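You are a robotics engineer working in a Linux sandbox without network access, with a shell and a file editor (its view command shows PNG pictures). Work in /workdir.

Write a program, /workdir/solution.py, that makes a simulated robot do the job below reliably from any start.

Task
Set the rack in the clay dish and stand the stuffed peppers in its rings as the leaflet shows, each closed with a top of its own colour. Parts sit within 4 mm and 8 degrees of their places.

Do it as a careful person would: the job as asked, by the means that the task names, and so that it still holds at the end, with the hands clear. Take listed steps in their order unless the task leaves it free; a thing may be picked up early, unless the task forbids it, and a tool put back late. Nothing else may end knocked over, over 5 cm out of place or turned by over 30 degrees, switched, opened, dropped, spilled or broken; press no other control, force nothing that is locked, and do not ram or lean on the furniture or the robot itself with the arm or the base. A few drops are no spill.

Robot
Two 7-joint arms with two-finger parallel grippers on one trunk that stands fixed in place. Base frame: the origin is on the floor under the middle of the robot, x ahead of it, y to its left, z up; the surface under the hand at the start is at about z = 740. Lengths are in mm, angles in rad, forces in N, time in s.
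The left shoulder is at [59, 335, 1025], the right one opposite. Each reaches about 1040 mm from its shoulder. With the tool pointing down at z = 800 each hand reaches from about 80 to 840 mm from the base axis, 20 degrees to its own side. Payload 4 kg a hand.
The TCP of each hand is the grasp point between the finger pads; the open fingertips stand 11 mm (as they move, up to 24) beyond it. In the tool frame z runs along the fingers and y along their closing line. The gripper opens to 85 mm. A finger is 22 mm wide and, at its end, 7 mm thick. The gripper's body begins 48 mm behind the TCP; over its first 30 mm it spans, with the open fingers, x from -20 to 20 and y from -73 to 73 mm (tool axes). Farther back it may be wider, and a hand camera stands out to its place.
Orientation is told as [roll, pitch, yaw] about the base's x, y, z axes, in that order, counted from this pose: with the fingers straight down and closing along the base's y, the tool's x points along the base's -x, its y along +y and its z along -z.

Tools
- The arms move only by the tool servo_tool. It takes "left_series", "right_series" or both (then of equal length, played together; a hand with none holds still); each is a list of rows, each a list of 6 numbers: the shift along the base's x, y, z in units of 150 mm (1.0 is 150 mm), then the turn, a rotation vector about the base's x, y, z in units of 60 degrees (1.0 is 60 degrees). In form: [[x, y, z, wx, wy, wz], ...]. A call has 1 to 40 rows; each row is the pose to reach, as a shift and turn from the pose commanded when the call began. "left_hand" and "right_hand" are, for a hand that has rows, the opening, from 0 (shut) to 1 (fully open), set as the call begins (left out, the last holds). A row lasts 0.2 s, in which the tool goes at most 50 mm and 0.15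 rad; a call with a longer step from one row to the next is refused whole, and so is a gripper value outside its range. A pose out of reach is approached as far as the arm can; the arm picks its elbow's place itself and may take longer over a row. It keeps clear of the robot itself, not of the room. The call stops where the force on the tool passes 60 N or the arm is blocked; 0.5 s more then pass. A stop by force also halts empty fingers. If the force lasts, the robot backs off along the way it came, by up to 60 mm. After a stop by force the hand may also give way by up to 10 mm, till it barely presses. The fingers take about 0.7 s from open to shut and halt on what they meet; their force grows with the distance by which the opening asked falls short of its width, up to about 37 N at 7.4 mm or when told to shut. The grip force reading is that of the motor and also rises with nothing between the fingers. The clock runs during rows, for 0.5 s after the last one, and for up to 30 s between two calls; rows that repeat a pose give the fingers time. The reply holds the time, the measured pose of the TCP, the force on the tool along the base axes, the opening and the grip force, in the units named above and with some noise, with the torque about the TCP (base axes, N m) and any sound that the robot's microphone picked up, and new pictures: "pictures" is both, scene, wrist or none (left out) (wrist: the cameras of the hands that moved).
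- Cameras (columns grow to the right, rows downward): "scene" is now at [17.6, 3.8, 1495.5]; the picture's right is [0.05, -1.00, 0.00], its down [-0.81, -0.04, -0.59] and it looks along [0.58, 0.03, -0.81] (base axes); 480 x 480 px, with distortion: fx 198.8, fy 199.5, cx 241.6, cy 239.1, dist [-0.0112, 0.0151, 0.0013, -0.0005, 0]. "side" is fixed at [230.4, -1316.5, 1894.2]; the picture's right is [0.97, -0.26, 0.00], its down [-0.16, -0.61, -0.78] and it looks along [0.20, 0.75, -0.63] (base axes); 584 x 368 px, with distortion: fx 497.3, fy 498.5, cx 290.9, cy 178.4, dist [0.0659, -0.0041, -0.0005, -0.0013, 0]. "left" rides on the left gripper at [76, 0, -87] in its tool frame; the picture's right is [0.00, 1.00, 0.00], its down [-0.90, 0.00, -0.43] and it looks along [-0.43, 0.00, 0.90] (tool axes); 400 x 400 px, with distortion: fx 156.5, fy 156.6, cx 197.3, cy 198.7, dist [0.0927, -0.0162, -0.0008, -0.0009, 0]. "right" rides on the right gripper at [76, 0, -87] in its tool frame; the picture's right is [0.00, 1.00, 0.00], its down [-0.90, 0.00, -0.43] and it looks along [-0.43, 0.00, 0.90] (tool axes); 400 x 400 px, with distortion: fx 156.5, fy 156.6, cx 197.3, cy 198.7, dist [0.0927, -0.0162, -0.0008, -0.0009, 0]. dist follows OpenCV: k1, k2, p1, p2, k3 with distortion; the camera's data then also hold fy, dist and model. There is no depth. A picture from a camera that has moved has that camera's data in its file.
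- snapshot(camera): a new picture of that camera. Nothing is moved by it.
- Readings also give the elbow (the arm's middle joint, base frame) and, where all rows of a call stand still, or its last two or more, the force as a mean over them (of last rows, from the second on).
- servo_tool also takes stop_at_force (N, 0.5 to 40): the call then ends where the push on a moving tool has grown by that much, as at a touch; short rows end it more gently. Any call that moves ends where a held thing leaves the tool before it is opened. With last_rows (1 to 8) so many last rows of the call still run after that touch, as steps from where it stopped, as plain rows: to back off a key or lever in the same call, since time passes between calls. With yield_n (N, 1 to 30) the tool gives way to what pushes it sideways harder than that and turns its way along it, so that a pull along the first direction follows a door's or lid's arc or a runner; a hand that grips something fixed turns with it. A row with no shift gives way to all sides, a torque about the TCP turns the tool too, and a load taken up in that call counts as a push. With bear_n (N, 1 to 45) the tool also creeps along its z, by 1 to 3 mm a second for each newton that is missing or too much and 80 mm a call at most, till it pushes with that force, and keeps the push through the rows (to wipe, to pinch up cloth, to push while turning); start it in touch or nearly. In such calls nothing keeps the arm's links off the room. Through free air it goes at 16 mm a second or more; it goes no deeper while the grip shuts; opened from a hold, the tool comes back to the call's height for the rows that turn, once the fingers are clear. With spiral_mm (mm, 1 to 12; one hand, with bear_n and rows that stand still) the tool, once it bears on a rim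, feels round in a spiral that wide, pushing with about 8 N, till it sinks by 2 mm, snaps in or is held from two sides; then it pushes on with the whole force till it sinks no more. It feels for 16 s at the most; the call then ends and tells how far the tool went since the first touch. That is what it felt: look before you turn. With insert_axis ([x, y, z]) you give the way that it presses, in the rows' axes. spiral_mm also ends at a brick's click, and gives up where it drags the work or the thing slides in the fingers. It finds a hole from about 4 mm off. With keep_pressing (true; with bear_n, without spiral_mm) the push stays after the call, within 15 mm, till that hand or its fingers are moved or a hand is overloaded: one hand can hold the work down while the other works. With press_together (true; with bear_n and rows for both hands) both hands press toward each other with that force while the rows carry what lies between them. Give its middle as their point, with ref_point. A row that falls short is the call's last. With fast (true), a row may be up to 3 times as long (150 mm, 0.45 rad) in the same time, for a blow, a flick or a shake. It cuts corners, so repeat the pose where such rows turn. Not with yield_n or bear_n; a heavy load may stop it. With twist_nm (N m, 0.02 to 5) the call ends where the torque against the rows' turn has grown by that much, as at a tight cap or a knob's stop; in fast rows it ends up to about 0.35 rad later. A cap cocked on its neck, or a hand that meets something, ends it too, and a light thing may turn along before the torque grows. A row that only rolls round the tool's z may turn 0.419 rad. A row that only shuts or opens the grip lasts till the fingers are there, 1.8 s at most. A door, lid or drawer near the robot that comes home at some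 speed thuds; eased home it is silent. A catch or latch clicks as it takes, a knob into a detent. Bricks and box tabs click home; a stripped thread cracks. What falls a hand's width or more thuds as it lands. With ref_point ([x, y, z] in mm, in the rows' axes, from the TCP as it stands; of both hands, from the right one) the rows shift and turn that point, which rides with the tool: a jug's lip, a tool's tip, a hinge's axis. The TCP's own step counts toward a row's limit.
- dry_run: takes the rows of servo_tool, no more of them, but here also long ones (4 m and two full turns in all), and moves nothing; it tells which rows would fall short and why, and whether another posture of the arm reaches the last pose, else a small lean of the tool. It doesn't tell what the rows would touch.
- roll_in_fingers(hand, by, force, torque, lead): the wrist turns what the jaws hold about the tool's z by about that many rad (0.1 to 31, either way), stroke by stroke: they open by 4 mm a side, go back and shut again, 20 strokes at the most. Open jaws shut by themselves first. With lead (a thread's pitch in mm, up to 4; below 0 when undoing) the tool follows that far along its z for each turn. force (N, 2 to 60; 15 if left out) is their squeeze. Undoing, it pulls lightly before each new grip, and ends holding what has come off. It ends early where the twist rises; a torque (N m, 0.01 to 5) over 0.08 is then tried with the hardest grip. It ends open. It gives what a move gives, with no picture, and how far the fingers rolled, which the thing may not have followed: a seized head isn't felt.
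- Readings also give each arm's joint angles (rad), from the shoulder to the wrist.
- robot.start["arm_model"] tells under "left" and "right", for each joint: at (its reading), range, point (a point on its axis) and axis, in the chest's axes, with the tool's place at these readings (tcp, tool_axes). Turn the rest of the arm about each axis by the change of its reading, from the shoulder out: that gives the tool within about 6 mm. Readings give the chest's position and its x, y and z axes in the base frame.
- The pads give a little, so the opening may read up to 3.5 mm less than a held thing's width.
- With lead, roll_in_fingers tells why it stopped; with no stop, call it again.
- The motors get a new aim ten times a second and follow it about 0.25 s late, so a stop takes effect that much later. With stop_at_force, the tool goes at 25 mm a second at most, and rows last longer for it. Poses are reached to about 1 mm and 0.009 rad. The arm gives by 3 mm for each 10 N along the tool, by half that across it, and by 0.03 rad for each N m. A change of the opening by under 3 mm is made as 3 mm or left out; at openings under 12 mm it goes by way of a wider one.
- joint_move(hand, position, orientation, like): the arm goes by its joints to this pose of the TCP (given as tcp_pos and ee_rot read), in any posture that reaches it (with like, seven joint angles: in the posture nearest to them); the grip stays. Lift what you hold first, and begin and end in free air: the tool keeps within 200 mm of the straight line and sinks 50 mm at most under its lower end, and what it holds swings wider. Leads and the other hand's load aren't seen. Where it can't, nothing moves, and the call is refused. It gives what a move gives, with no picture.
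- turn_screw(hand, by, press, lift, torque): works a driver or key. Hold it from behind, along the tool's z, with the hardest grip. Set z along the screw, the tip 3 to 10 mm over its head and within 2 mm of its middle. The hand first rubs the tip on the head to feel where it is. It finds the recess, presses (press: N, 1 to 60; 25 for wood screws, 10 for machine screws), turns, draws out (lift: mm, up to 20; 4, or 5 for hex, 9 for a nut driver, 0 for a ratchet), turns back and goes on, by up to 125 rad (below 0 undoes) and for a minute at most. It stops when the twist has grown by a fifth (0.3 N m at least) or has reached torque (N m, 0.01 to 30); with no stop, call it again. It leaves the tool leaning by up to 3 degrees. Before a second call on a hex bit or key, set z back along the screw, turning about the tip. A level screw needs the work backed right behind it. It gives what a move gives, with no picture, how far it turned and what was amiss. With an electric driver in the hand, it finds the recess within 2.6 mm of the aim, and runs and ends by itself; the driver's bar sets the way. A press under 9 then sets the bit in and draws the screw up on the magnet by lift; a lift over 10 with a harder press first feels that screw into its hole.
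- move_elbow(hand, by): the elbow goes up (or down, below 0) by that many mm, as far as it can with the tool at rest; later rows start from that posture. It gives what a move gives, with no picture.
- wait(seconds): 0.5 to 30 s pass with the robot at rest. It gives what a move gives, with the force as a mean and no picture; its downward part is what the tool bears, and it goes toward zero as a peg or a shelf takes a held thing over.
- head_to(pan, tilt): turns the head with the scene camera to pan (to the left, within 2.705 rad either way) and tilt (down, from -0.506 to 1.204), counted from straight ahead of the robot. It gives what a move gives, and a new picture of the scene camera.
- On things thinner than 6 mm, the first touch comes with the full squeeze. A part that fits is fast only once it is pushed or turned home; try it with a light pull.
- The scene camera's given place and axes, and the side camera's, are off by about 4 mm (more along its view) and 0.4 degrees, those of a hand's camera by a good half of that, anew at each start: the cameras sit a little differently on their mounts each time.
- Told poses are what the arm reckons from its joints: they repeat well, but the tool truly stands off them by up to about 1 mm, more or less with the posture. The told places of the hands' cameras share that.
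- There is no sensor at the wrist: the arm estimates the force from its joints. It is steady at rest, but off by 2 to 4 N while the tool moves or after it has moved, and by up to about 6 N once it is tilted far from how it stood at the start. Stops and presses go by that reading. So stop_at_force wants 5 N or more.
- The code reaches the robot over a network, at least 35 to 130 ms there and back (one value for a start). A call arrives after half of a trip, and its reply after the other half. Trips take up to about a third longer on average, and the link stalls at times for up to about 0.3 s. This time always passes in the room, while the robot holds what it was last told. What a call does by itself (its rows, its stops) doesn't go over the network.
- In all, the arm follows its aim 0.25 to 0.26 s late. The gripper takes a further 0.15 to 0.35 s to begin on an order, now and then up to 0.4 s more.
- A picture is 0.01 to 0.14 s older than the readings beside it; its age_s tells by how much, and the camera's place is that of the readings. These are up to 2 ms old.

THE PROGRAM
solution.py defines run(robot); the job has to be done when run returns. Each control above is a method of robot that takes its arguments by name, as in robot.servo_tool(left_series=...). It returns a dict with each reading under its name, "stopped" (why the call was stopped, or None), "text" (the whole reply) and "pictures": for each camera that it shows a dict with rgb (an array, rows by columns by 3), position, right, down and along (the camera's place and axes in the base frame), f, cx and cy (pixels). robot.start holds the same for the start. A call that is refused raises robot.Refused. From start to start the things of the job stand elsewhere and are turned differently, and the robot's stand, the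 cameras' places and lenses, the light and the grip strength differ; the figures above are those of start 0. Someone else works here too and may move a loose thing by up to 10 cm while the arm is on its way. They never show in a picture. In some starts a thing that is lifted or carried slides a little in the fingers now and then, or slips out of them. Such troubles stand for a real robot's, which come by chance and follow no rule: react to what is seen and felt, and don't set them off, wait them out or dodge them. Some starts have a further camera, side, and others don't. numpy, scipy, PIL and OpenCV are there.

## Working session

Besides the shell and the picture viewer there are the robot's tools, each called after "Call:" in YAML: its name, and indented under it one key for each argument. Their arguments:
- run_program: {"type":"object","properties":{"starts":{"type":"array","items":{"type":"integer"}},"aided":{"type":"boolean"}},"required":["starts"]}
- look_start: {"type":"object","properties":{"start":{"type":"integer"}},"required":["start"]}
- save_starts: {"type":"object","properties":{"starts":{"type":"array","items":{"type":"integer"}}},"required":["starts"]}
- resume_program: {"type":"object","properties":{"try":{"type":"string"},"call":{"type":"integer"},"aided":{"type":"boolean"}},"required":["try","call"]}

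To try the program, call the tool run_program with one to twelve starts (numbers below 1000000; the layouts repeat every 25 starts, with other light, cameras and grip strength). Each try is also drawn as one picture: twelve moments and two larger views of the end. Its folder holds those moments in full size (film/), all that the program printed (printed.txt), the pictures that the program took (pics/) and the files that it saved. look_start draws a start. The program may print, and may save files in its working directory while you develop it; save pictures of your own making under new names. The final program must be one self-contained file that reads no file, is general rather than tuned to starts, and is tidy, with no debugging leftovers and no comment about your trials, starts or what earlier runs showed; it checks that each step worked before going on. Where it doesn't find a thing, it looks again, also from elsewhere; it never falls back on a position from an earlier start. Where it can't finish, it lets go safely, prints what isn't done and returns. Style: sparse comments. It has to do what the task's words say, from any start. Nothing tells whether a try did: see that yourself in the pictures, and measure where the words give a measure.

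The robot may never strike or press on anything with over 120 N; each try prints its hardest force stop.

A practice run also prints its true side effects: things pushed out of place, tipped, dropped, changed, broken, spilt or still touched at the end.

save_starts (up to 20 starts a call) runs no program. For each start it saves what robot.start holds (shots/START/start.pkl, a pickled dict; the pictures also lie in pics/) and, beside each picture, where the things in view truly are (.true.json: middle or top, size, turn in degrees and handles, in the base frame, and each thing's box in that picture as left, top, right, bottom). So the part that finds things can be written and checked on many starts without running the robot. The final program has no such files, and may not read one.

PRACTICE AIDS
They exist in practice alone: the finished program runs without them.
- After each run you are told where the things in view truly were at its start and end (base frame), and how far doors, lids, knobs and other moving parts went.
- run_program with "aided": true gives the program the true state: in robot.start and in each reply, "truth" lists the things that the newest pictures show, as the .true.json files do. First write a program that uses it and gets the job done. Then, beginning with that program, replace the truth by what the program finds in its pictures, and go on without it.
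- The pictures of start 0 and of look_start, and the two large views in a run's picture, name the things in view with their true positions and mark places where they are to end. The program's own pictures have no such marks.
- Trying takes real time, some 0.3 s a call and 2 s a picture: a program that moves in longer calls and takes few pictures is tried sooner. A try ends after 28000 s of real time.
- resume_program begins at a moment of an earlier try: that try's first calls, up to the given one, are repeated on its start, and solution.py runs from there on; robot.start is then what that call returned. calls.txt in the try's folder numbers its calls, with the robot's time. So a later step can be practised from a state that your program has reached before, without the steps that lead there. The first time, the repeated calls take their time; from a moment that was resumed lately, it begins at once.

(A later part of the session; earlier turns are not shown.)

```bash
cd /workdir && cat src/e_plan.py src/c4_scene.py
```

```text
# ---------------------------------------------------------------- planning

# Height of the grasp on the thing, reach of the fingertips past it, width there, and the openings to come, hold and let go.
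Grip = namedtuple('Grip', 'height over width wide ask free')
SHOULDER, WAIST, ENDS = Grip(47, 12, 47.5, 66, 43, 58), Grip(35, 8, 45, 66, 40.5, 58), Grip(30, 17.5, 60, 78, 55.5, 74)
BY_STEM, BY_RIM = Grip(28, 7.5, 9.6, 36, 7, 25), Grip(8, 6, 40, 58, 36, 52)
SPOKE, SHUT = Grip(RING_HEIGHT, 12, 26.4, 50, 18, 50), Grip(0, 0, 0, 0, 0, 0)
RAKE = 45.

Plan = namedtuple('Plan', 'cost arm grip spin hold')

# Tilts at which a part may be let go: a pepper stands or lies, a top rights itself or rests on its rim and stem.
LYING, OVERTURNED = 1.45, 2.1
RESTS = {'pepper': (0, LYING, -LYING), 'top': (0, .35, -.35, .7, -.7, OVERTURNED, -OVERTURNED)}


def holds(thing):
    """Ways to hold a thing: cost, grip and the hand's pose in the thing's frame."""
    def hold(grip, at, azimuth, lean):
        return hand_pose(at + grip.height * UP, azimuth, lean) @ pose((0, 0, grip.over - fingertip(grip.width)))

    if thing.kind == 'rack':
        return [(6 * lean ** 2, SPOKE, hold(SPOKE, ring_place(bearing) / 2, np.radians(bearing + side), lean))
                for bearing in (0, 60, 120) for side in (-90, 90) for lean in (0, .15, .3, .4)]
    usual, other = (SHOULDER, WAIST) if thing.kind == 'pepper' else (BY_STEM, BY_RIM)
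    leans = np.arange(-20, 20) * .16
    ways = [(4 * (lean - .48) ** 2, usual, lean) for lean in leans if -.05 - tilt(thing.T) < lean < .85]
    if tilt(thing.T) > 1:
        ways += [(5, other, lean) for lean in leans]
    found = [(cost, grip, hold(grip, 0, 0, lean)) for cost, grip, lean in ways if grip is not BY_STEM or lean > -.85]
    if thing.kind == 'pepper' and tilt(thing.T) > 1:
        across = pose(ENDS.height * UP) @ pitched(-LYING) @ pose(-ENDS.height * UP)
        found += [(8, ENDS, across @ hold(ENDS, 0, side, 0)) for side in (-np.pi / 2, np.pi / 2)]
    return found + [(cost + 4, grip._replace(wide=grip.width + 7, free=grip.width + 7), hold) for cost, grip, hold in found]


def spins(thing):
    """Turns about its own axis that leave a thing looking the same."""
    count = 2 if thing.kind == 'rack' else 24
    return [yawed(2 * np.pi * k / count) for k in range(count)]


def hover(T, distance):
    """The pose from which the open fingers come straight down round the thing."""
    return pose(distance * unit(UP - T[:3, 1] * T[2, 1])) @ T


def leaflet_cost(corners):
    return (max((corners[:, 0] - LEAFLET_X - corners[:, 2] + TABLE).max() + 15, 0) / 20) ** 2


def facing_cost(T):
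    """A part that is left lying should point at the robot, since it is taken from that end."""
    return 8 * (tilt(T) > 1) * (1 + T[:2, 2] @ unit(T[:2, 3]))


class Planner:
    def __init__(self, scene):
        self.scene = scene
        self.failed = []

    def cost(self, arm, T, grip, opening, cloud, ground):
        """How poor a pose of the hand is for gripping or letting go."""
        lean = np.arccos(np.clip(-T[2, 2], -1, 1))
        if lean > 1.05:
            return np.inf
        corners = hand_corners(grip.width)
        heights = apply(T, corners)[:, 2] - ground
        body = heights[corners[:, 2] < -40].min()
        cost = max(arm.strain(T), arm.strain(raised(T, 80))) if heights.min() > 1.5 and body > 12 else np.inf
        gap = min(hand_gap(hover(T, h), opening, cloud) for h in (0, 18, 40)) if cost < np.inf else 0
        if gap < 1.5:
            return np.inf
        cost += (max(9 - gap, 0) / 3) ** 2 + (max(35 - body, 0) / 12) ** 2 + (max(lean - .7, 0) / .2) ** 2 + 8 * T[2, 1] ** 2
        cost += sum(6 for F in self.failed if norm(F[:3, 3] - T[:3, 3]) < 25 and np.trace(F[:3, :3].T @ T[:3, :3]) > 2.75)
        return cost + leaflet_cost(apply(T, corners))

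    def sites(self, thing, goal, grip, hold, tilted):
        """Where the thing can be let go: cost, the place and the thing's attitude there."""
        if goal:
            return [(0, goal(), np.eye(4))]
        found = []
        for rest in RESTS.get(thing.kind, ()):
            low = apply(pitched(rest), HULLS[thing.kind])[:, 2].min()
            drop = max(low + 3 - apply(pitched(rest) @ hold, hand_corners(grip.width))[:, 2].min(), 0)
            if drop < 10:
                futile = rest != 0 and abs(rest) > tilted - .7
                attitude = pose(-apply(pitched(rest), (0, 0, MIDDLES[thing.kind])) * (1, 1, 0) + (drop - low) * UP) @ pitched(rest)
                found += [(cost + (drop / 4) ** 2 + 6 * min(rest ** 2, 2) + 25 * futile, pose(spot), attitude) for cost, spot in self.scene.free_spots(thing)]
        return found

    def placing(self, arm, thing, goal, grip, hold, tilted):
        """The best way to set a held thing down: cost, the place and the thing's pose on it."""
        options = [(np.inf, None, None)]
        for cost, place, attitude in sorted(self.sites(thing, goal, grip, hold, tilted), key=first):
            if cost < options[0][0]:
                cloud = self.scene.cloud(place[:3, 3], place[:3, 3], 200, thing)
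                for local in (spin @ attitude for spin in spins(thing)):
                    effort = self.cost(arm, place @ local @ hold, grip, grip.free, cloud, place[2, 3])
                    options.append((cost + effort + facing_cost(place @ local), place, local))
                options.sort(key=first)
        return options[0]

    def plan(self, arms, thing, goal):
        """The best way to take a thing to its goal, or to a free spot if it has none; the first arm is preferred."""
        cloud, ground = self.scene.cloud(thing.middle, thing.middle, 200, thing), max(thing.hull[:, 2].min(), TABLE)
        if thing.kind == 'rack':
            cloud = np.vstack([cloud, thing.hull[HULLS['rack'][:, 2] > RING_HEIGHT + 5]])
        best = Plan(np.inf, *[None] * 4)
        for (cost, grip, hold), (rank, arm) in itertools.product(sorted(holds(thing), key=first), enumerate(arms)):
            if rank + cost < best.cost:
                pick = min((Plan(rank + cost + self.cost(arm, thing.T @ spin @ hold, grip, grip.wide, cloud, ground), arm, grip, spin, hold)
                            for spin in spins(thing)), key=first)
                if pick.cost < best.cost:
                    best = min(best, pick._replace(cost=pick.cost + self.placing(arm, thing, goal, grip, hold, tilt(thing.T))[0]), key=first)
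        return best

    def obstacle(self, arms, thing, waiting):
        """The part that is best moved to get at a thing, if any would help; a top goes before its pepper."""
        scene, parts = self.scene, self.scene.parts

        def stack(part):
            """The part and what lies on it, from the top down."""
            return sorted((other for other in parts if other is not thing and norm((other.middle - part.middle)[:2]) < 25
                           and other.middle[2] >= part.middle[2]), key=lambda other: -other.middle[2])

        near = [part for part in parts if part not in (thing, *waiting) and norm((part.middle - thing.middle)[:2]) < 100]
        options = [(np.inf, None)]
        for part in near:
            effort = min(self.plan(arms, stack(part)[0], None).cost, 60)
            for group in (stack(part), near):
                scene.parts = [other for other in parts if other not in group]
                options.append((effort + self.plan(arms, thing, None).cost + 4 * len(group), stack(part)[0]))
                scene.parts = parts
        return min(options, key=first)[1]

    def raking(self, arm, thing):
        """The pose in which the shut fingertips rest on a thing at the dish's wall, and the way clear of that wall."""
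        wall = (thing.middle - self.scene.dish.hull) * (1, 1, 0)
        away = unit(wall[norm(wall) < norm(wall).min() + 10].mean(0))
        cloud, hull = self.scene.cloud(thing.middle, thing.middle, 200, thing), thing.hull
        options = [(np.inf, None)]
        for back, side, lean in itertools.product((12, 6, 0), (-1, 1), (0, .25, .5)):
            at = np.r_[(thing.middle - back * away)[:2], 0]
            at[2] = hull[norm((hull - at)[:, :2]) < 11, 2].max(initial=thing.middle[2]) - 4
            T = hand_pose(at, heading(away) + side * np.pi / 2, lean) @ pose((0, 0, -fingertip(0)))
            if norm(wall).min() < 70 and hand_gap(pose(RAKE * away) @ T, 0, cloud) > 3:
                options.append((self.cost(arm, T, SHUT, 0, cloud, TABLE) + 4 * lean - back / 2, T))
        return min(options, key=first)[1], RAKE * away

    def vantages(self, arm, thing, count):
        """Hand poses from which the camera sees the thing slantwise and from well separated sides."""
        middle = thing.middle
        rise = self.scene.ceiling(middle, middle) + (140 if thing.colour in COLOURS else 190) - middle[2]
        cloud = self.scene.cloud(middle, middle, 120, thing) - middle
        options = []
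        for bearing, slant in itertools.product(np.arange(12) * np.pi / 6, (.8, .4)):
            way = np.array([slant * np.cos(bearing), slant * np.sin(bearing), 1])
            hidden = (norm(np.cross(cloud, unit(way)))[cloud @ way > 15] < 14).sum()
            base = min(hidden / 4, 4) + 1.5 * ((slant < .6) == (thing.colour in COLOURS))
            for turn, lean in itertools.product((-1.2, -.6, 0, .6, 1.2), (.1, .45, .8)):
                T = hand_pose((0, 0, 0), heading(middle - arm.shoulder) + turn, lean)
                T[:3, 3] = middle + rise * way - apply(T, MOUNT[:3, 3])
                x, y, z = apply(inv(T @ MOUNT), middle)
                off = np.hypot(x / .8, (y + .4 * z) / .4) / max(z, 1)
                if off < 1:
                    options.append((base + off ** 2 + arm.strain(T) + leaflet_cost(apply(T, hand_corners(85))), bearing, T))
        chosen = []
        for _ in range(count):
            best = min(options, key=lambda option: option[0] + sum(12 * max(np.cos(option[1] - b), 0) ** 2 for _, b, _ in chosen),
                       default=(np.inf,))
            chosen += [best] * bool(best[0] < np.inf)
        return sorted((T for _, _, T in chosen), key=lambda T: norm(T[:3, 3] - arm.aim[:3, 3]))


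# ---------------------------------------------------------------- what is where

NEEDED = Counter((kind, colour) for kind in ('pepper', 'top') for colour, _ in PATTERN)

# Middle and half size of the area that is searched.
TABLE_TOP = (640, 20), (340, 700)

# How far a thing may be off its believed pose: sideways, in height, in tilt and in turn.
LOOSE, STANDING, HELD = (8, 8, .15, .1), (4, .01, 1e-4, .1), (2.5, 4, .03, .05)

# A thing whose measured tilt and height are within these of a level surface stands flat on it.
FLAT = {'dish': (.06, 8), 'rack': (.03, 3), 'pepper': (.18, 6), 'top': (.12, 5)}


class Scene:
    """The believed poses of the dish, the rack, the peppers and the tops."""

    def __init__(self):
        self.dish = self.rack = None
        self.parts = []
        self.spots = []
        self.phantoms = []
        self.traces = {}

    @property
    def things(self):
        return [thing for thing in (self.dish, self.rack) if thing] + self.parts

    def missing(self):
        return NEEDED - Counter((part.kind, part.colour) for part in self.parts)

    def forget(self, thing):
        self.parts = [part for part in self.parts if part is not thing]
        self.traces[thing.kind, thing.colour] = Thing('top', thing.colour, pose((*thing.middle[:2], BOARD)))
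        if thing is self.rack:
            self.rack = None

    def cloud(self, start, end, reach, but=None):
        """Surface points of the things that lie near a stretch, seen from above."""
        points = np.vstack([np.empty((0, 3))] + [thing.hull for thing in self.things if thing is not but])
        way, off = (end - start)[:2], (points - start)[:, :2]
        return points[norm(off - np.outer((off @ way / (way @ way + 1e-6)).clip(0, 1), way)) < reach]

    def ceiling(self, start, end, but=None):
        return self.cloud(start, end, 170, but)[:, 2].max(initial=BOARD + 40)

    def rack_place(self):
        return raised(self.dish.T, DISH_FLOOR)

    def evened(self, T, k, limit):
        """The pose drawn a little towards where ring k would be if the rack sat dead centre."""
        offsets = (apply(self.rack_place(), side * ring_place(PATTERN[k][1])) - T[:3, 3] for side in (1, -1))
        off = min(offsets, key=norm) * (.5, .5, 0)
        return pose(unit(off) * min(norm(off), limit)) @ T

    def pepper_place(self, k):
        return self.evened(self.rack.T @ pose(ring_place(PATTERN[k][1])), k, .9)

    def top_place(self, k, pepper):
        return raised(self.evened(pepper.T, k, 1.3), TOP_SEAT)

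    def rack_seated(self, within=12.):
        return bool(self.dish and self.rack) and self.sits(self.rack, self.rack_place(), within)

    def sits(self, thing, place, within):
        """A top is judged as measured; the others count only once they have been found to stand flat."""
        off = thing.middle - apply(place, (0, 0, MIDDLES[thing.kind]))
        lean, height = (.15, 5) if thing.kind == 'top' else (.005, 2)
        return norm(off[:2]) < within and np.hypot(tilt(thing.T) / lean, off[2] / height) < 1

    def sitting(self, kind, colour, place):
        return next((part for part in self.parts if (part.kind, part.colour) == (kind, colour) and self.sits(part, place, 6.5)), None)

    def pepper_in(self, k):
        return self.sitting('pepper', PATTERN[k][0], self.pepper_place(k))

    def top_on(self, k):
        pepper = self.pepper_in(k)
        return pepper and self.sitting('top', pepper.colour, self.top_place(k, pepper))

    def seated(self):
        rings = range(len(PATTERN)) if self.rack_seated() else []
        return [part for k in rings for part in (self.pepper_in(k), self.top_on(k)) if part]

    def in_dish(self, thing):
        return (abs(apply(inv(self.dish.T), thing.middle)[:2]) < (122, 110)).all()

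    def sights(self, thing, views):
        others = [other for other in self.things if other is not thing]
        least = .35 if thing.colour in COLOURS else .15
        near = sorted((view for view in views if view.shows(thing) > least), key=lambda view: norm(view.eye - thing.middle))
        return [Sight(view, others) for view in near[:4]]

    def track(self, thing, views, spread=None, limit=8.):
        """Refits a thing and returns a mark for the fit; zero if the views do not show it within the limit of where it was believed to be."""
        trial, sights = Thing(thing.kind, thing.colour, thing.T), self.sights(thing, views)
        if not sights:
            return 0.
        mark = fit(trial, sights, (6, 4, 3, 2), spread or (STANDING if tilt(thing.T) < .005 else LOOSE))
        if thing.colour in COLOURS:
            mark = .4 * mark + .6 * likeness(trial, sights, any_shade=len(sights) == 1)
        if mark < (.42 if len(sights) == 1 else .52) or norm((trial.middle - thing.middle) * (1, 1, .5)) > limit:
            return 0.
        thing.T = trial.T
        return mark

    def hidden(self, thing, view):
        """True if the hand or other things hide too much of a thing for the view to tell anything about it."""
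        return all(len(sight.edges(thing, 3)[0]) < 15 for sight in self.sights(thing, [view]))

    def still_there(self, thing, view, limit):
        before = thing.T
        found = self.track(thing, [view], STANDING if thing is self.dish else HELD, limit)
        thing.T = before
        return found or self.hidden(thing, view)

    def confirm_place(self, thing, place, view):
        """Measures the place for a held thing once more; False if it is not as it was."""
        if thing.kind != 'top' and not self.still_there(self.dish, view, 12):
            return False
        if thing.kind == 'rack':
            return True
        holder = self.rack if thing.kind == 'pepper' else min(self.seated(), key=lambda part: norm(part.middle - place[:3, 3]))
        return self.track(holder, [view], limit=6) or self.hidden(holder, view)

    def gone(self, part, views):
        due, met, _ = np.sum([np.zeros(3)] + [sight.overlap(part, True) for sight in self.sights(part, views)], 0)
        return due > 150 and met < .4 * due

    def level(self, thing, views):
        """Refits a thing as standing flat, if it seems to."""
        floors = [self.rack_place()[2, 3]] if thing.kind != 'dish' and self.in_dish(thing) else [TABLE, BOARD]
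        floor = min(floors, key=lambda z: abs(z - thing.T[2, 3]))
        if tilt(thing.T) < FLAT[thing.kind][0] and abs(floor - thing.T[2, 3]) < FLAT[thing.kind][1]:
            thing.T = pose((*thing.middle[:2], floor)) @ yawed(heading(thing.T[:3, 0]))
            self.track(thing, views)

    def measure(self, thing, views):
        """Finds a thing's pose afresh from close views; False if it is not there."""
        if thing is self.dish:
            return self.follow_dish(views)
        mark = self.track(thing, views, LOOSE, 15)
        if thing.colour in COLOURS and mark < .8:
            other, found = explain(thing.middle, thing.colour, [thing.kind], self.sights(thing, views))
            if other > mark + .08:
                mark, thing.T = other, found.T
        found = mark > (.52 if thing.kind == 'top' and tilt(thing.T) > 1.6 else .6)
        if found:
            self.level(thing, views)
        return found

    def follow_dish(self, views):
        """Brings the dish up to date; if it was moved, what it holds has gone along."""
        if self.dish and self.track(self.dish, views):
            return True
        support, found = find_large('dish', views, [], (450, -450, TABLE), (920, 650, BOARD))
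        if support < .6:
            return False
        self.level(found, views)
        if self.dish:
            found.T = found.T @ yawed(np.pi * (found.T[:3, 0] @ self.dish.T[:3, 0] < 0))
            for thing in [thing for thing in self.things[1:] if self.in_dish(thing)]:
                thing.T = found.T @ inv(self.dish.T) @ thing.T
        self.dish = found
        return True

    def update(self, views, least):
        """Drops what is no longer in its place and searches for all that is missing."""
        if not self.follow_dish(views):
            return
        self.parts = [part for part in self.parts if not self.gone(part, views)]
        if not self.rack or not (self.seated() or self.track(self.rack, views, LOOSE)):
            support, found = find_large('rack', views, self.parts, (400, -450, TABLE), (950, 650, BOARD + 30))
            self.rack = found if support > .6 else None
        if self.rack:
            self.level(self.rack, views)
        for mark, part in self.signs(views, {colour for _, colour in self.missing()}, *TABLE_TOP, .3):
            if mark > (least if (part.kind, part.colour) in self.missing() else .75):
                self.add(part, views)

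    def signs(self, views, colours, middle, reach, faintest):
        """What may be a pepper or a top not yet known, the likeliest first.

        A sign counts less in mid-air, among the leaflet's pictures, and where a closer look has found nothing.
        """
        high = BOARD + (95 if any(self.in_dish(part) for part in self.parts) else 45)
        found = []
        for mark, part in search(views, self.things, colours, (*np.subtract(middle, reach), TABLE + 8), (*np.add(middle, reach), high), faintest):
            afloat = part.hull[:, 2].min() > BOARD + 8 and not len(self.cloud(part.middle, part.middle, 35))
            refuted = any(norm(part.middle - phantom) < 25 for phantom in self.phantoms)
            found.append((mark - .12 * afloat - .15 * (part.middle[0] > LEAFLET_X + 20) - .08 * refuted, part))
        return sorted(found, key=first, reverse=True)

    def add(self, part, views):
        if all(norm(part.middle - other.middle) > 22 for other in self.parts):
            self.parts.append(part)
            self.level(part, views)

    def note_spot(self, thing):
        """Remembers a place where something has stood flat."""
        level = min(TABLE, BOARD, key=lambda z: abs(z - thing.T[2, 3]))
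        if thing.kind != 'top' and tilt(thing.T) < .12 and abs(level - thing.T[2, 3]) < 5 and not self.in_dish(thing):
            self.spots.append(np.array([*thing.middle[:2], level]))

    def free_spots(self, part):
        """Places where the part may be set aside, with a cost that grows with doubt, crowding and distance."""
        foot = np.array([*part.middle[:2], min(TABLE, BOARD, key=lambda z: abs(z - part.hull[:, 2].min()))])
        spots = [(0, spot) for spot in self.spots] + [(3, foot)] * (not self.in_dish(part))
        costs = []
        for doubt, spot in spots:
            room = norm((self.cloud(spot, spot, 80, part) - spot)[:, :2]).min(initial=80)
            if room > 42:
                costs.append((doubt + (80 - room) / 12 + norm(spot - foot) / 400 + norm(spot - self.dish.middle) / 200, spot))
        return sorted(costs, key=first)[:4]
```

```bash
cd /workdir && cat src/c1_view.py src/c2_round.py src/c3_big.py
```

```text
# ---------------------------------------------------------------- cameras

# A hand camera's nominal pose in the tool frame; its columns are the picture's right, down and along.
MOUNT = pose((75.8, 0, -87)) @ pitched(np.radians(-25.5)) @ yawed(np.pi / 2)

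# Edges of the fully open gripper against the background, in the tool frame; the background is on their right.
OUTLINE = np.array([
    [8.85, 47.99, 10.95, 8.85, 42.34, 10.95], [7.96, 42.62, 10.95, -4.95, 42.58, 10.96],
    [-10.37, 42.62, 9.48, -10.38, 42.58, -23.47], [7.84, 55.59, -21.05, 7.84, 55.42, .81],
    [13.27, 47.03, -28.55, 13.27, 33.83, -43.46], [10.43, 14.09, -48.31, 10.42, 7.82, -48.33],
    [10.43, 6.3, -48.75, 10.43, .33, -50.31], [8.37, 19.54, -51.31, 8.37, 16.76, -49.98],
    [8.62, 24.05, -56., 8.62, 22.68, -54.24], [7.68, 66.53, -33.4, 7.68, 60.77, -31.23],
    [10.43, 16.42, -52.47, 10.43, 15.16, -49.9]]).reshape(-1, 2, 3)


def project(lens, T, points):
    """Pixels of the points in a camera at pose T; those out of its sight land far outside the picture."""
    local = (np.asarray(points, float) - T[:3, 3]) @ T[:3, :3]
    depth = np.maximum(local[..., 2], 1.)
    x, y = local[..., 0] / depth, local[..., 1] / depth
    k1, k2, p1, p2, k3 = lens.get('dist', np.zeros(5))
    r = np.minimum(x * x + y * y, 3.5)
    gain = 1 + r * (k1 + r * (k2 + r * k3))
    u = x * gain + 2 * p1 * np.clip(x * y, -2, 2) + p2 * (r + 2 * np.minimum(x * x, r))
    v = y * gain + 2 * p2 * np.clip(x * y, -2, 2) + p1 * (r + 2 * np.minimum(y * y, r))
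    return np.stack([u * lens['f'] + lens['cx'], v * lens.get('fy', lens['f']) + lens['cy']], -1).clip(-5e3, 5e3)


def sample(image, pixels):
    flat = np.asarray(pixels, np.float32).reshape(-1, pixels.shape[-2], 2)
    values = cv2.remap(image, flat, None, cv2.INTER_LINEAR, borderMode=cv2.BORDER_CONSTANT)
    return values.reshape(pixels.shape[:-1] + image.shape[2:])


def right_of(tangent):
    return unit(np.stack([-tangent[..., 1], tangent[..., 0]], -1))


def peak(response, steps):
    """Place and height of each row's peak."""
    best = response.argmax(1).clip(3, len(steps) - 4)
    near = response[np.arange(len(best))[:, None], best[:, None] + np.arange(-3, 4)]
    weight = (near - .7 * near[:, 3:4]).clip(0) + 1e-9
    return steps[best] + (steps[1] - steps[0]) * (weight @ np.arange(-3, 4)) / weight.sum(1), near[:, 3]


def calibrate(pictures):
    """How a hand camera truly sits relative to its told pose, from the outline of the open fingers."""
    edges = np.vstack([OUTLINE, OUTLINE[:, ::-1] * (1, -1, 1)])
    points = np.linspace(edges[:, 0], edges[:, 1], 6, axis=1).reshape(-1, 3)
    ahead = points + .01 * np.repeat(edges[:, 1] - edges[:, 0], 6, 0)
    greys = [cv2.GaussianBlur(p['rgb'].mean(2).astype(np.float32), (0, 0), .7) for p in pictures]

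    def mount(x):
        return pose(MOUNT[:3, 3] + x[:3], x[3:6] / 1000) @ pose(-MOUNT[:3, 3]) @ MOUNT

    x = np.zeros(7)
    for window in (12, 6, 3, 3):
        pixels = project(pictures[0], mount(x), points)
        normals = right_of(project(pictures[0], mount(x), ahead) - pixels)
        steps = np.arange(-window, window + .01, .25)
        rays = pixels[:, None] + steps[:, None] * normals[:, None]
        found = []
        for grey in greys:
            dark = sample(grey, rays - 2.5 * normals[:, None]) < 2 * np.median(grey[-40:-10, 180:220]) + 25
            rise = sample(grey, rays + .5 * normals[:, None]) - sample(grey, rays - .5 * normals[:, None])
            found.append(peak(rise * dark, steps))
        shift, strength = np.stack(found, 1)

        def misfit(x):
            off = ((project(pictures[0], mount(x), points) - pixels) * normals).sum(1) + x[6] - shift
            return np.r_[off[strength > 12] * 10 / window, x / (5, 5, 5, 8, 8, 8, 1)]

        x = least_squares(misfit, x, loss='cauchy').x
    return inv(MOUNT) @ mount(x)


COLOURS = ('red', 'green', 'yellow')


def ramp(value, low, high):
    return np.clip((value - low) / (high - low), 0, 1)


def colour_maps(rgb):
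    """How surely each pixel shows a colour in any shade, and each of COLOURS as vividly as a pepper does."""
    r, g, b = np.moveaxis(rgb + 3, -1, 0)
    red = ramp((g + 1.5 * abs(g - b)) / r, .7, .52)
    green = ramp(g / r, .98, 1.1) * ramp(b / g, .85, .72) * ramp(g, 18, 30)
    yellow = ramp((g - b) / r, .33, .46) * ramp(g / r - .25 * ramp(r, 200, 245), .92, .8) * ramp(r, 40, 70)
    olive = ramp(g / r, .82, 1.) * ramp(b / g, .85, .7) * ramp(r, 230, 190)
    stalk = ramp(b / g, .36, .46) * ramp(b / g, .8, .66) * ramp(g / r, .92, 1.04)
    sunlit = ramp(r, 238, 250) * ramp(g, 225, 245) * ramp((g - b) / r, .02, .4)
    hue = (g - b) / np.maximum(r - b, 1)
    clay = ramp(hue, .39, .32) * ramp(hue, .08, .15) * ramp(b / r, .85, .72)
    flesh = ramp(hue, .58, .7) * ramp(b / g, .88, .82) * ramp(b / g, .45, .55) * ramp(g / r, 1.08, 1.02)
    vivid = [red * ramp(b / r, .56, .42), green * ramp(b / g, .6, .47), yellow * ramp(hue, .48, .55)]
    maps = dict(red=red, green=green, yellow=np.maximum(yellow, sunlit), olive=olive, stalk=stalk, flesh=flesh, clay=clay)
    return maps, np.stack(vivid, -1)


def paint(canvas, pixels, value, corner=0):
    cv2.fillConvexPoly(canvas, np.round((cv2.convexHull(np.float32(pixels)) - corner) * 8).astype(np.int32), value, shift=3)


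class View:
    """A hand camera's picture, without the pixels that the hand hides."""

    def __init__(self, picture, correction, opening):
        self.lens = picture
        self.T = np.eye(4)
        self.T[:3] = np.array([picture[key] for key in ('right', 'down', 'along', 'position')]).T
        self.T = self.T @ correction
        self.eye = self.T[:3, 3]
        self.rgb = cv2.GaussianBlur(picture['rgb'].astype(np.float32), (0, 0), .6)
        self.maps, self.vivid = colour_maps(self.rgb)
        self.steel = (self.rgb[..., 2] + 4) / (self.rgb[..., 0] + 8)
        self.glare = self.rgb[..., :2].min(2) > 235
        self.clear = np.pad(np.ones(np.subtract(self.rgb.shape[:2], 4), np.float32), 2)
        for box, mirror in itertools.product(hand_boxes(opening + 1)[:5], (1, -1)):
            corners = np.array(list(itertools.product(*box))) * (1.1, mirror, 1)
            paint(self.clear, project(picture, MOUNT @ correction, corners), 0)

    def project(self, points):
        return project(self.lens, self.T, points)

    def pixel_size(self, point):
        return max((point - self.eye) @ self.T[:3, 2], 30) / self.lens['f']

    def shows(self, thing):
        """The part of the thing that lies in the picture and clear of the hand."""
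        return sample(self.clear, self.project(thing.hull[::5])).mean()


# ---------------------------------------------------------------- peppers and tops

STALK, BARE, FLESH = 4, 5, 6
SURE = .62
PARTS = {'body': lathe(PEPPER), 'plug': lathe(PLUG, 16), 'disc': lathe(DISC), 'calyx': lathe(CALYX, 16), 'stem': lathe(STEM, 16),
         'dish': np.vstack([rounded_box(118 - inset, 106 - inset, 20, z, 300) for inset, z in ((2, 2.7), (0, 6), (0, 35.5), (1.2, 38.3))])}


def parts(view, thing):
    """The convex parts of a thing from back to front: name, label and points."""
    if thing.kind == 'dish':
        return [('dish', BARE, apply(thing.T, PARTS['dish']))]
    eye = apply(inv(thing.T), view.eye)
    label = COLOURS.index(thing.colour) + 1
    if thing.kind == 'top':
        order = [('plug', BARE if eye[2] > 10 else FLESH), ('disc', label), ('calyx', STALK), ('stem', STALK)][::1 if eye[2] > 10 else -1]
        return [(name, mark, apply(thing.T, PARTS[name])) for name, mark in order]
    found = [('body', label, apply(thing.T, PARTS['body']))]
    if eye[2] - 60 > .35 * norm(eye[:2]):
        mouth = circle(19.1, 59.5, 36)
        mouth[(mouth[:, :2] * (eye - mouth)[:, :2]).sum(1) < 0, 2] = 56.
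        found.append(('mouth', BARE, apply(thing.T, mouth)))
    return found


def blinds(kind):
    """The dish's wall or the rack's grips in small convex pieces, which may hide a pepper or a top."""
    if kind == 'rack':
        return [np.array(list(itertools.product((x - 7, x + 7), (-26, 26), (62, 76))), float) for x in (-109, 109)]
    rings = [rounded_box(118 - inset, 106 - inset, 20, z, 40) for inset, z in ((0, 0), (0, 40), (6, 40))]
    return [np.vstack([ring[[k - 1, k]] for ring in rings]) for k in range(len(rings[0]))]


BLINDS = {kind: blinds(kind) for kind in ('dish', 'rack')}


def draw(view, things):
    """Label and distance pictures of the things."""
    pieces = []
    for thing in things:
        if thing.kind in BLINDS:
            pieces += [(norm(points.mean(0) - view.eye), BARE, points) for points in (apply(thing.T, b) for b in BLINDS[thing.kind])]
        elif view.shows(thing) > 0:
            pieces += [(norm(thing.middle - view.eye), label, points) for _, label, points in parts(view, thing)]
    labels, depth = np.zeros(view.clear.shape, np.uint8), np.full(view.clear.shape, 1e4, np.float32)
    for distance, label, points in sorted(pieces, key=first, reverse=True):
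        pixels = view.project(points)
        if abs(pixels).max() < 900:
            paint(labels, pixels, label)
            paint(depth, pixels, float(distance))
    return labels, depth


def grown(mask, size):
    return cv2.dilate(mask.astype(np.uint8), cv2.getStructuringElement(cv2.MORPH_ELLIPSE, (2 * size + 1,) * 2)) > 0


class Sight:
    """A view together with the things already known to be in it."""

    def __init__(self, view, known):
        self.view = view
        labels, depth = draw(view, known)
        self.depth = cv2.erode(depth, np.ones((3, 3))) * view.clear
        self.free = np.stack([~grown((labels == k + 1) | (labels == STALK), 2) for k in range(len(COLOURS))], -1).astype(np.float32)
        self.spare = view.vivid * self.free

    def overlap(self, thing, any_shade):
        """Areas in mm2: where the thing should show its colours, where it does, and colour that spills round it."""
        view, size = self.view, self.view.pixel_size(thing.middle)
        corner = np.round(view.project(thing.middle) - 75 / size).clip(0).astype(int)
        box = tuple(slice(corner[k], corner[k] + int(150 / size)) for k in (1, 0))
        seen = self.depth[box] > norm(thing.middle - view.eye)
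        if not seen.any():
            return np.zeros(3)
        labels = np.zeros(seen.shape, np.uint8)
        for _, label, points in parts(view, thing):
            paint(labels, view.project(points), label, np.float32(corner))
        own = COLOURS.index(thing.colour)
        due = met = 0
        skin = view.maps[thing.colour][box] if any_shade else view.vivid[box][..., own]
        for label, shown in ((own + 1, skin), (STALK, view.maps['olive'][box]), (FLESH, view.maps['flesh'][box])):
            core = cv2.blur(np.float32(labels == label), (5, 5)) ** 2 * (labels == label) * seen * ~view.glare[box]
            core *= .4 if label == FLESH else 1
            due, met = due + core.sum(), met + (core * cv2.dilate(shown, np.ones((3, 3)))).sum()
        around = grown(labels > 0, int(8 / size) + 1) & ~grown((labels > 0) & (labels != BARE), 1) & seen
        return np.array([due, met, self.spare[box][around, own].sum()]) * size ** 2

    def scan(self, points, normals, reach, margin):
        """Steps in pixels across the points, the pixels there, and whether nothing hides them."""
        steps = np.arange(-round(2 * reach) - margin, round(2 * reach) + margin + 1) / 2
        rays = self.view.project(points)[:, None] + steps[:, None] * normals[:, None]
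        return steps, rays, sample(self.depth, rays) > norm(points - self.view.eye)[:, None] - 15

    def borders(self, points, normals, colour, reach):
        """Where the colour ends, across each point of an outline."""
        steps, rays, seen = self.scan(points, normals, reach, 6)
        rgb, shade = sample(self.view.rgb, rays), sample(self.view.maps[colour], rays)
        light = rgb.sum(2) + 60
        tint = rgb / light[..., None]
        contrast = .4 * norm(rgb[:, 8:-4] - rgb[:, 4:-8]) / light[:, 6:-6] + norm(tint[:, 8:-4] - tint[:, 4:-8])
        inside = np.max([shade[:, k:k - 12] for k in (0, 2, 4)], 0)
        step = (inside - (shade[:, 10:-2] + shade[:, 12:]) / 2).clip(0)
        response = contrast * step * (seen[:, 2:-10] & seen[:, 10:-2]) * np.exp(-.5 * (steps[6:-6] / reach) ** 2)
        offset, strength = peak(response, steps[6:-6])
        keep = seen[:, len(steps) // 2]
        return points[keep], normals[keep], offset[keep], ramp(strength[keep], .008, .04)

    def wires(self, points, normals, reach, size):
        """Where a grey wire runs, across each point."""
        side = int(2 * (2.5 / size + 1.5))
        steps, rays, seen = self.scan(points, normals, reach, side)
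        steel = cv2.blur(sample(self.view.steel, rays), (side // 2 | 1, 1))
        ridge = steel[:, side:-side] - np.maximum(steel[:, :-2 * side], steel[:, 2 * side:])
        response = ridge * (seen[:, :-2 * side] & seen[:, 2 * side:]) * np.exp(-.5 * (steps[side:-side] / reach) ** 2)
        offset, strength = peak(response, steps[side:-side])
        keep = seen[:, len(steps) // 2]
        return points[keep], normals[keep], offset[keep], ramp(strength[keep], .005, .035)

    def edges(self, thing, window):
        """Points of the thing's edges, their directions across in the picture, the offsets found and their weights."""
        view, size = self.view, self.view.pixel_size(thing.middle)
        reach = window / size + 2
        if thing.kind == 'rack':
            points = apply(thing.T, WIRES)
            along = view.project(apply(thing.T, WIRES + WIRE_WAYS)) - view.project(points)
            return self.wires(points, right_of(along), reach, size)
        found, pieces = [(np.empty((0, 3)), np.empty((0, 2)), [], [])], parts(view, thing)
        for k, (name, label, solid) in enumerate(pieces):
            points, normals = outline(view, solid, {'calyx': 16, 'stem': 20, 'dish': 120}.get(name, 36))
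            local, beyond = abs(apply(inv(thing.T), points)), view.project(points) + normals
            keep = local[:, 1] > 38 if name == 'dish' else np.full(len(points), name != 'plug' or label == FLESH)
            if name in ('body', 'disc'):
                keep &= sample(self.free, beyond)[:, label - 1] > .5
            for j, (_, mark, other) in enumerate(pieces):
                if j > k and mark != BARE or j < k and mark == label:
                    keep &= depth_in(view.project(other), beyond) < -.5
            if label == FLESH:
                keep &= depth_in(view.project(pieces[k - 1][2]), beyond) > 0
            if keep.any():
                found.append(self.borders(points[keep], normals[keep] * (-1 if name in ('mouth', 'plug') else 1),
                                          'stalk' if label == STALK else thing.colour, reach))
        return [np.concatenate(column) for column in zip(*found)]


def depth_in(shape, pixels):
    """How far inside the shape's convex hull each pixel lies."""
    hull = cv2.convexHull(np.float32(shape))
    return np.array([cv2.pointPolygonTest(hull, pixel.tolist(), True) for pixel in pixels])


def outline(view, points, count):
    """Evenly spaced points on the outline of a convex part, and their outward directions in the picture."""
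    pixels = view.project(points)
    order = cv2.convexHull(np.float32(pixels), returnPoints=False)[:, 0]
    order = np.r_[order, order[0]]
    run = np.r_[0, np.cumsum(norm(np.diff(pixels[order], axis=0)) + 1e-6)]
    at = (np.arange(count) + .5) * run[-1] / count
    chosen = np.stack([np.interp(at, run, points[order, k]) for k in range(3)], 1)
    ring = view.project(chosen)
    return chosen, -right_of(np.roll(ring, -1, 0) - np.roll(ring, 1, 0))


# Gloss pales a thing's colour on the side of the room's light, which shifts its outline by this much.
GLOSS = {'dish': (.75, -.95, 0), 'pepper': (0, -.5, 0)}


def fit(thing, sights, windows, spread):
    """Moves the thing onto the edges that the pictures show; returns the share of its outline that found one.

    spread tells how far off it may be: sideways, in height, in tilt and in turn about the upright.
    A seventh unknown takes up the blur and glare that shift all edges alike.
    """
    stiffness = 1 / np.array([*spread, .6])[[0, 0, 1, 2, 2, 3, 4]] ** 2
    moved, support, gloss = np.zeros(7), 0., GLOSS.get(thing.kind, (0, 0, 0))
    for window in windows:
        middle, rows = thing.middle, []
        for sight in sights:
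            points, normals, offset, weight = sight.edges(thing, window)
            pixels = sight.view.project(points)
            slope = np.stack([((sight.view.project(points + e) - pixels) * normals).sum(1) for e in np.eye(3)], 1)
            size = 1 / (norm(slope) + 1e-6)
            rows.append(np.c_[unit(slope), np.cross(points - middle, unit(slope)), size, offset * size - unit(slope) @ gloss,
                              weight, np.hypot(.5, .45 * size)])
        rows = np.vstack(rows)
        if len(rows) < 6:
            return 0.
        J, (offset, weight, noise) = rows[:, :7], rows[:, 7:].T
        change = np.zeros(7)
        for scale in (window / 2, window / 4, window / 6):
            error = offset - J @ change
            W = weight / noise ** 2 / (1 + (error / np.maximum(scale, noise)) ** 2) / 4
            change = np.linalg.solve((J.T * W) @ J + np.diag(stiffness), (J.T * W) @ offset - stiffness * moved)
        moved[:6] += change[:6]
        thing.T = pose(middle + change[:3], change[3:6]) @ pose(-middle) @ thing.T
        support = np.mean(weight * (abs(offset - J @ change) < 2.2 * noise))
    return support


def likeness(thing, sights, any_shade=False):
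    due, met, spill = np.sum([sight.overlap(thing, any_shade) for sight in sights], 0)
    return met / (due + spill + 30)


def attitudes(kind):
    """Directions in which a loose pepper or top may point."""
    leans = (.7, 1.45, 2.3) if kind == 'pepper' else (.7, 1.4, 2.1)
    return [UP, -UP] + [apply(yawed(a) @ pitched(lean), UP) for lean in leans for a in np.arange(8) * np.pi / 4]


def explain(point, colour, kinds, sights):
    """The pepper or top that best explains a patch of colour at the point, and a mark for it."""
    best = (0., None)
    for kind in kinds:
        guesses = [Thing(kind, colour, axis_pose(point - axis * MIDDLES[kind], axis)) for axis in attitudes(kind)]
        marks = [likeness(guess, sights[:4]) for guess in guesses]
        trials = [(guesses[k], (20, 15, .5, 1), 0) for k in {0, *np.argsort(marks)[-4:]}]
        trials += [(Thing(kind, colour, pose((*point[:2], floor))), (20, .01, 1e-4, 1), .02) for floor in (TABLE, BOARD)]
        for guess, spread, bonus in trials if max(marks) > .25 else ():
            support = fit(guess, sights, (12, 8, 5, 3, 2), spread)
            sunk = max(TABLE - 5 - guess.hull[:, 2].min(), 0)
            best = max(best, (.6 * likeness(guess, sights) + .4 * support + bonus - sunk / 40, guess), key=first)
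    return best


def search(views, known, colours, low, high, faintest):
    """Peppers and tops of these colours within a box, besides the known ones, each with a mark."""
    grid = np.stack(np.meshgrid(*[np.arange(a, b, 7.) for a, b in zip(low, high)], indexing='ij'), -1).reshape(-1, 1, 3)
    pixels = [np.float32(view.project(grid)) for view in views]
    found, known = [], list(known)
    for colour in sorted(colours):
        untried, votes = np.ones(len(grid), bool), None
        for _ in range(25):
            if votes is None:
                sights = [Sight(view, known) for view in views]
                votes = vote(sights, pixels, grid, COLOURS.index(colour))
            point, strength = grid[np.argmax(votes * untried), 0], (votes * untried).max()
            if strength < faintest:
                break
            untried &= norm((grid[:, 0] - point) * (1, 1, .5)) > 22
            guess = Thing('top', colour, pose(point - MIDDLES['top'] * UP))
            near = sorted((s for s in sights if s.view.shows(guess) > .5), key=lambda s: norm(s.view.eye - point))
            mark, thing = explain(point, colour, ('pepper', 'top'), near[:6]) if len(near) > 1 else (0, None)
            if mark < strength / 2:
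                mark, thing = strength / 2, guess
            if all(norm(thing.middle - other.middle) > 22 for other in known if other.colour in COLOURS):
                found.append((mark, thing))
                if mark > SURE:
                    known.append(thing)
                    votes = None
    return found


def vote(sights, pixels, grid, channel):
    """How well the pictures agree that something of the colour, not yet known, is at each grid point."""
    total = count = 0
    for sight, at in zip(sights, pixels):
        view, rows = sight.view, at.reshape(-1, 2)
        blur = 7 * view.lens['f'] / (view.eye[2] - BOARD)
        spare, flesh = (cv2.GaussianBlur(cue * view.clear, (0, 0), blur) for cue in (sight.spare[..., channel], view.maps['flesh']))
        spare *= 1 + 3 * flesh
        seen = map_coordinates(sight.depth, rows.T[::-1], order=0) > norm(grid[:, 0] - view.eye)
        total, count = total + seen * np.sqrt(map_coordinates(spare, rows.T[::-1], order=0)), count + seen
    return total / (count + .7) * (count > 1)


# ---------------------------------------------------------------- dish and rack

CELL = 3.


def stencil(kind, yaw):
    """The dish or the rack from above: one layer for each cue, zero in sum."""
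    def layer(shapes, width):
        canvas = np.zeros((121, 121), np.uint8)
        pixels = [np.round((apply(yawed(yaw), shape)[:, 1::-1] / CELL + 60) * 8).astype(np.int32) for shape in shapes]
        for shape in pixels:
            if width:
                cv2.polylines(canvas, [shape], True, 255, width, cv2.LINE_AA, 3)
            else:
                cv2.fillConvexPoly(canvas, shape, 255, cv2.LINE_AA, 3)
        sharp = cv2.GaussianBlur(np.float32(canvas), (0, 0), .7)
        sharp -= cv2.GaussianBlur(sharp, (0, 0), 3 if width == 1 else 5)
        return sharp / abs(sharp).sum()

    if kind == 'dish':
        return [layer([rounded_box(118, 106, 20, 0, 300), rounded_box(132, 33, 2, 0, 300)], 0)]
    return [layer(LOOPS, 1), layer([line((x, -20, 0), (x, 20, 0), 100) for x in (-109, 109)], 4)]


def cues(kind, view):
    """What marks the dish or the rack in a picture, and how far above the foot."""
    if kind == 'dish':
        return [(view.maps['clay'], 40)]
    light = np.log(view.rgb.max(2) + 10)
    wire = cv2.morphologyEx(view.steel, cv2.MORPH_TOPHAT, np.ones((7, 7)))
    grip = ramp(cv2.morphologyEx(light, cv2.MORPH_BLACKHAT, np.ones((23, 23))), .2, .7) * ramp(view.steel, .55, .75)
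    return [(ramp(wire, .02, .12), RING_HEIGHT), (.25 * grip, 69)]


def find_large(kind, views, known, low, high):
    """The dish or the rack with its foot within a box, and the share of its edges that the pictures show."""
    xs, ys = (np.arange(a - 150, b + 150, CELL) for a, b in zip(low[:2], high[:2]))
    plane = np.stack(np.meshgrid(xs, ys, [0.], indexing='ij'), -1)[:, :, 0]
    layers = [cues(kind, view) for view in views]
    stencils = [(yaw, stencil(kind, yaw)) for yaw in np.radians(np.arange(0, 180, 3))]
    guesses = []
    for z in np.arange(low[2], high[2] + 1, 6 if kind == 'rack' else 12):
        flats = []
        for k, (_, height) in enumerate(layers[0]):
            pixels = [view.project(plane + (z + height) * UP) for view in views]
            weights = [sample(view.clear, at) * (300 / norm(plane + z * UP - view.eye)) ** 4 for view, at in zip(views, pixels)]
            total = sum(sample(layer[k][0], at) * weight for layer, at, weight in zip(layers, pixels, weights))
            flats.append(np.float32(total / (sum(weights) + .02)))
        for yaw, kernels in stencils:
            match = sum(cv2.filter2D(flat, -1, kernel) for flat, kernel in zip(flats, kernels))[50:-50, 50:-50]
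            i, j = np.unravel_index(match.argmax(), match.shape)
            guesses.append((match[i, j], (xs[i + 50], ys[j + 50], z), yaw))
    sights, tried, best = [Sight(view, known) for view in views], [], (0., None)
    for _, at, yaw in sorted(guesses, reverse=True):
        if len(tried) < 6 and all(norm(np.subtract(at, a)) > 10 or abs(wrap(2 * (yaw - b))) > .3 for a, b in tried):
            tried.append((at, yaw))
            thing = Thing(kind, 'clay' if kind == 'dish' else 'wire', pose(at) @ yawed(yaw))
            near = sorted((s for s in sights if s.view.shows(thing) > .4), key=lambda s: norm(s.view.eye - at))[:4]
            if near:
                best = max(best, (fit(thing, near, (10, 8, 6, 4, 3, 2), (15, 15, .15, .15)), thing), key=first)
    return best
```

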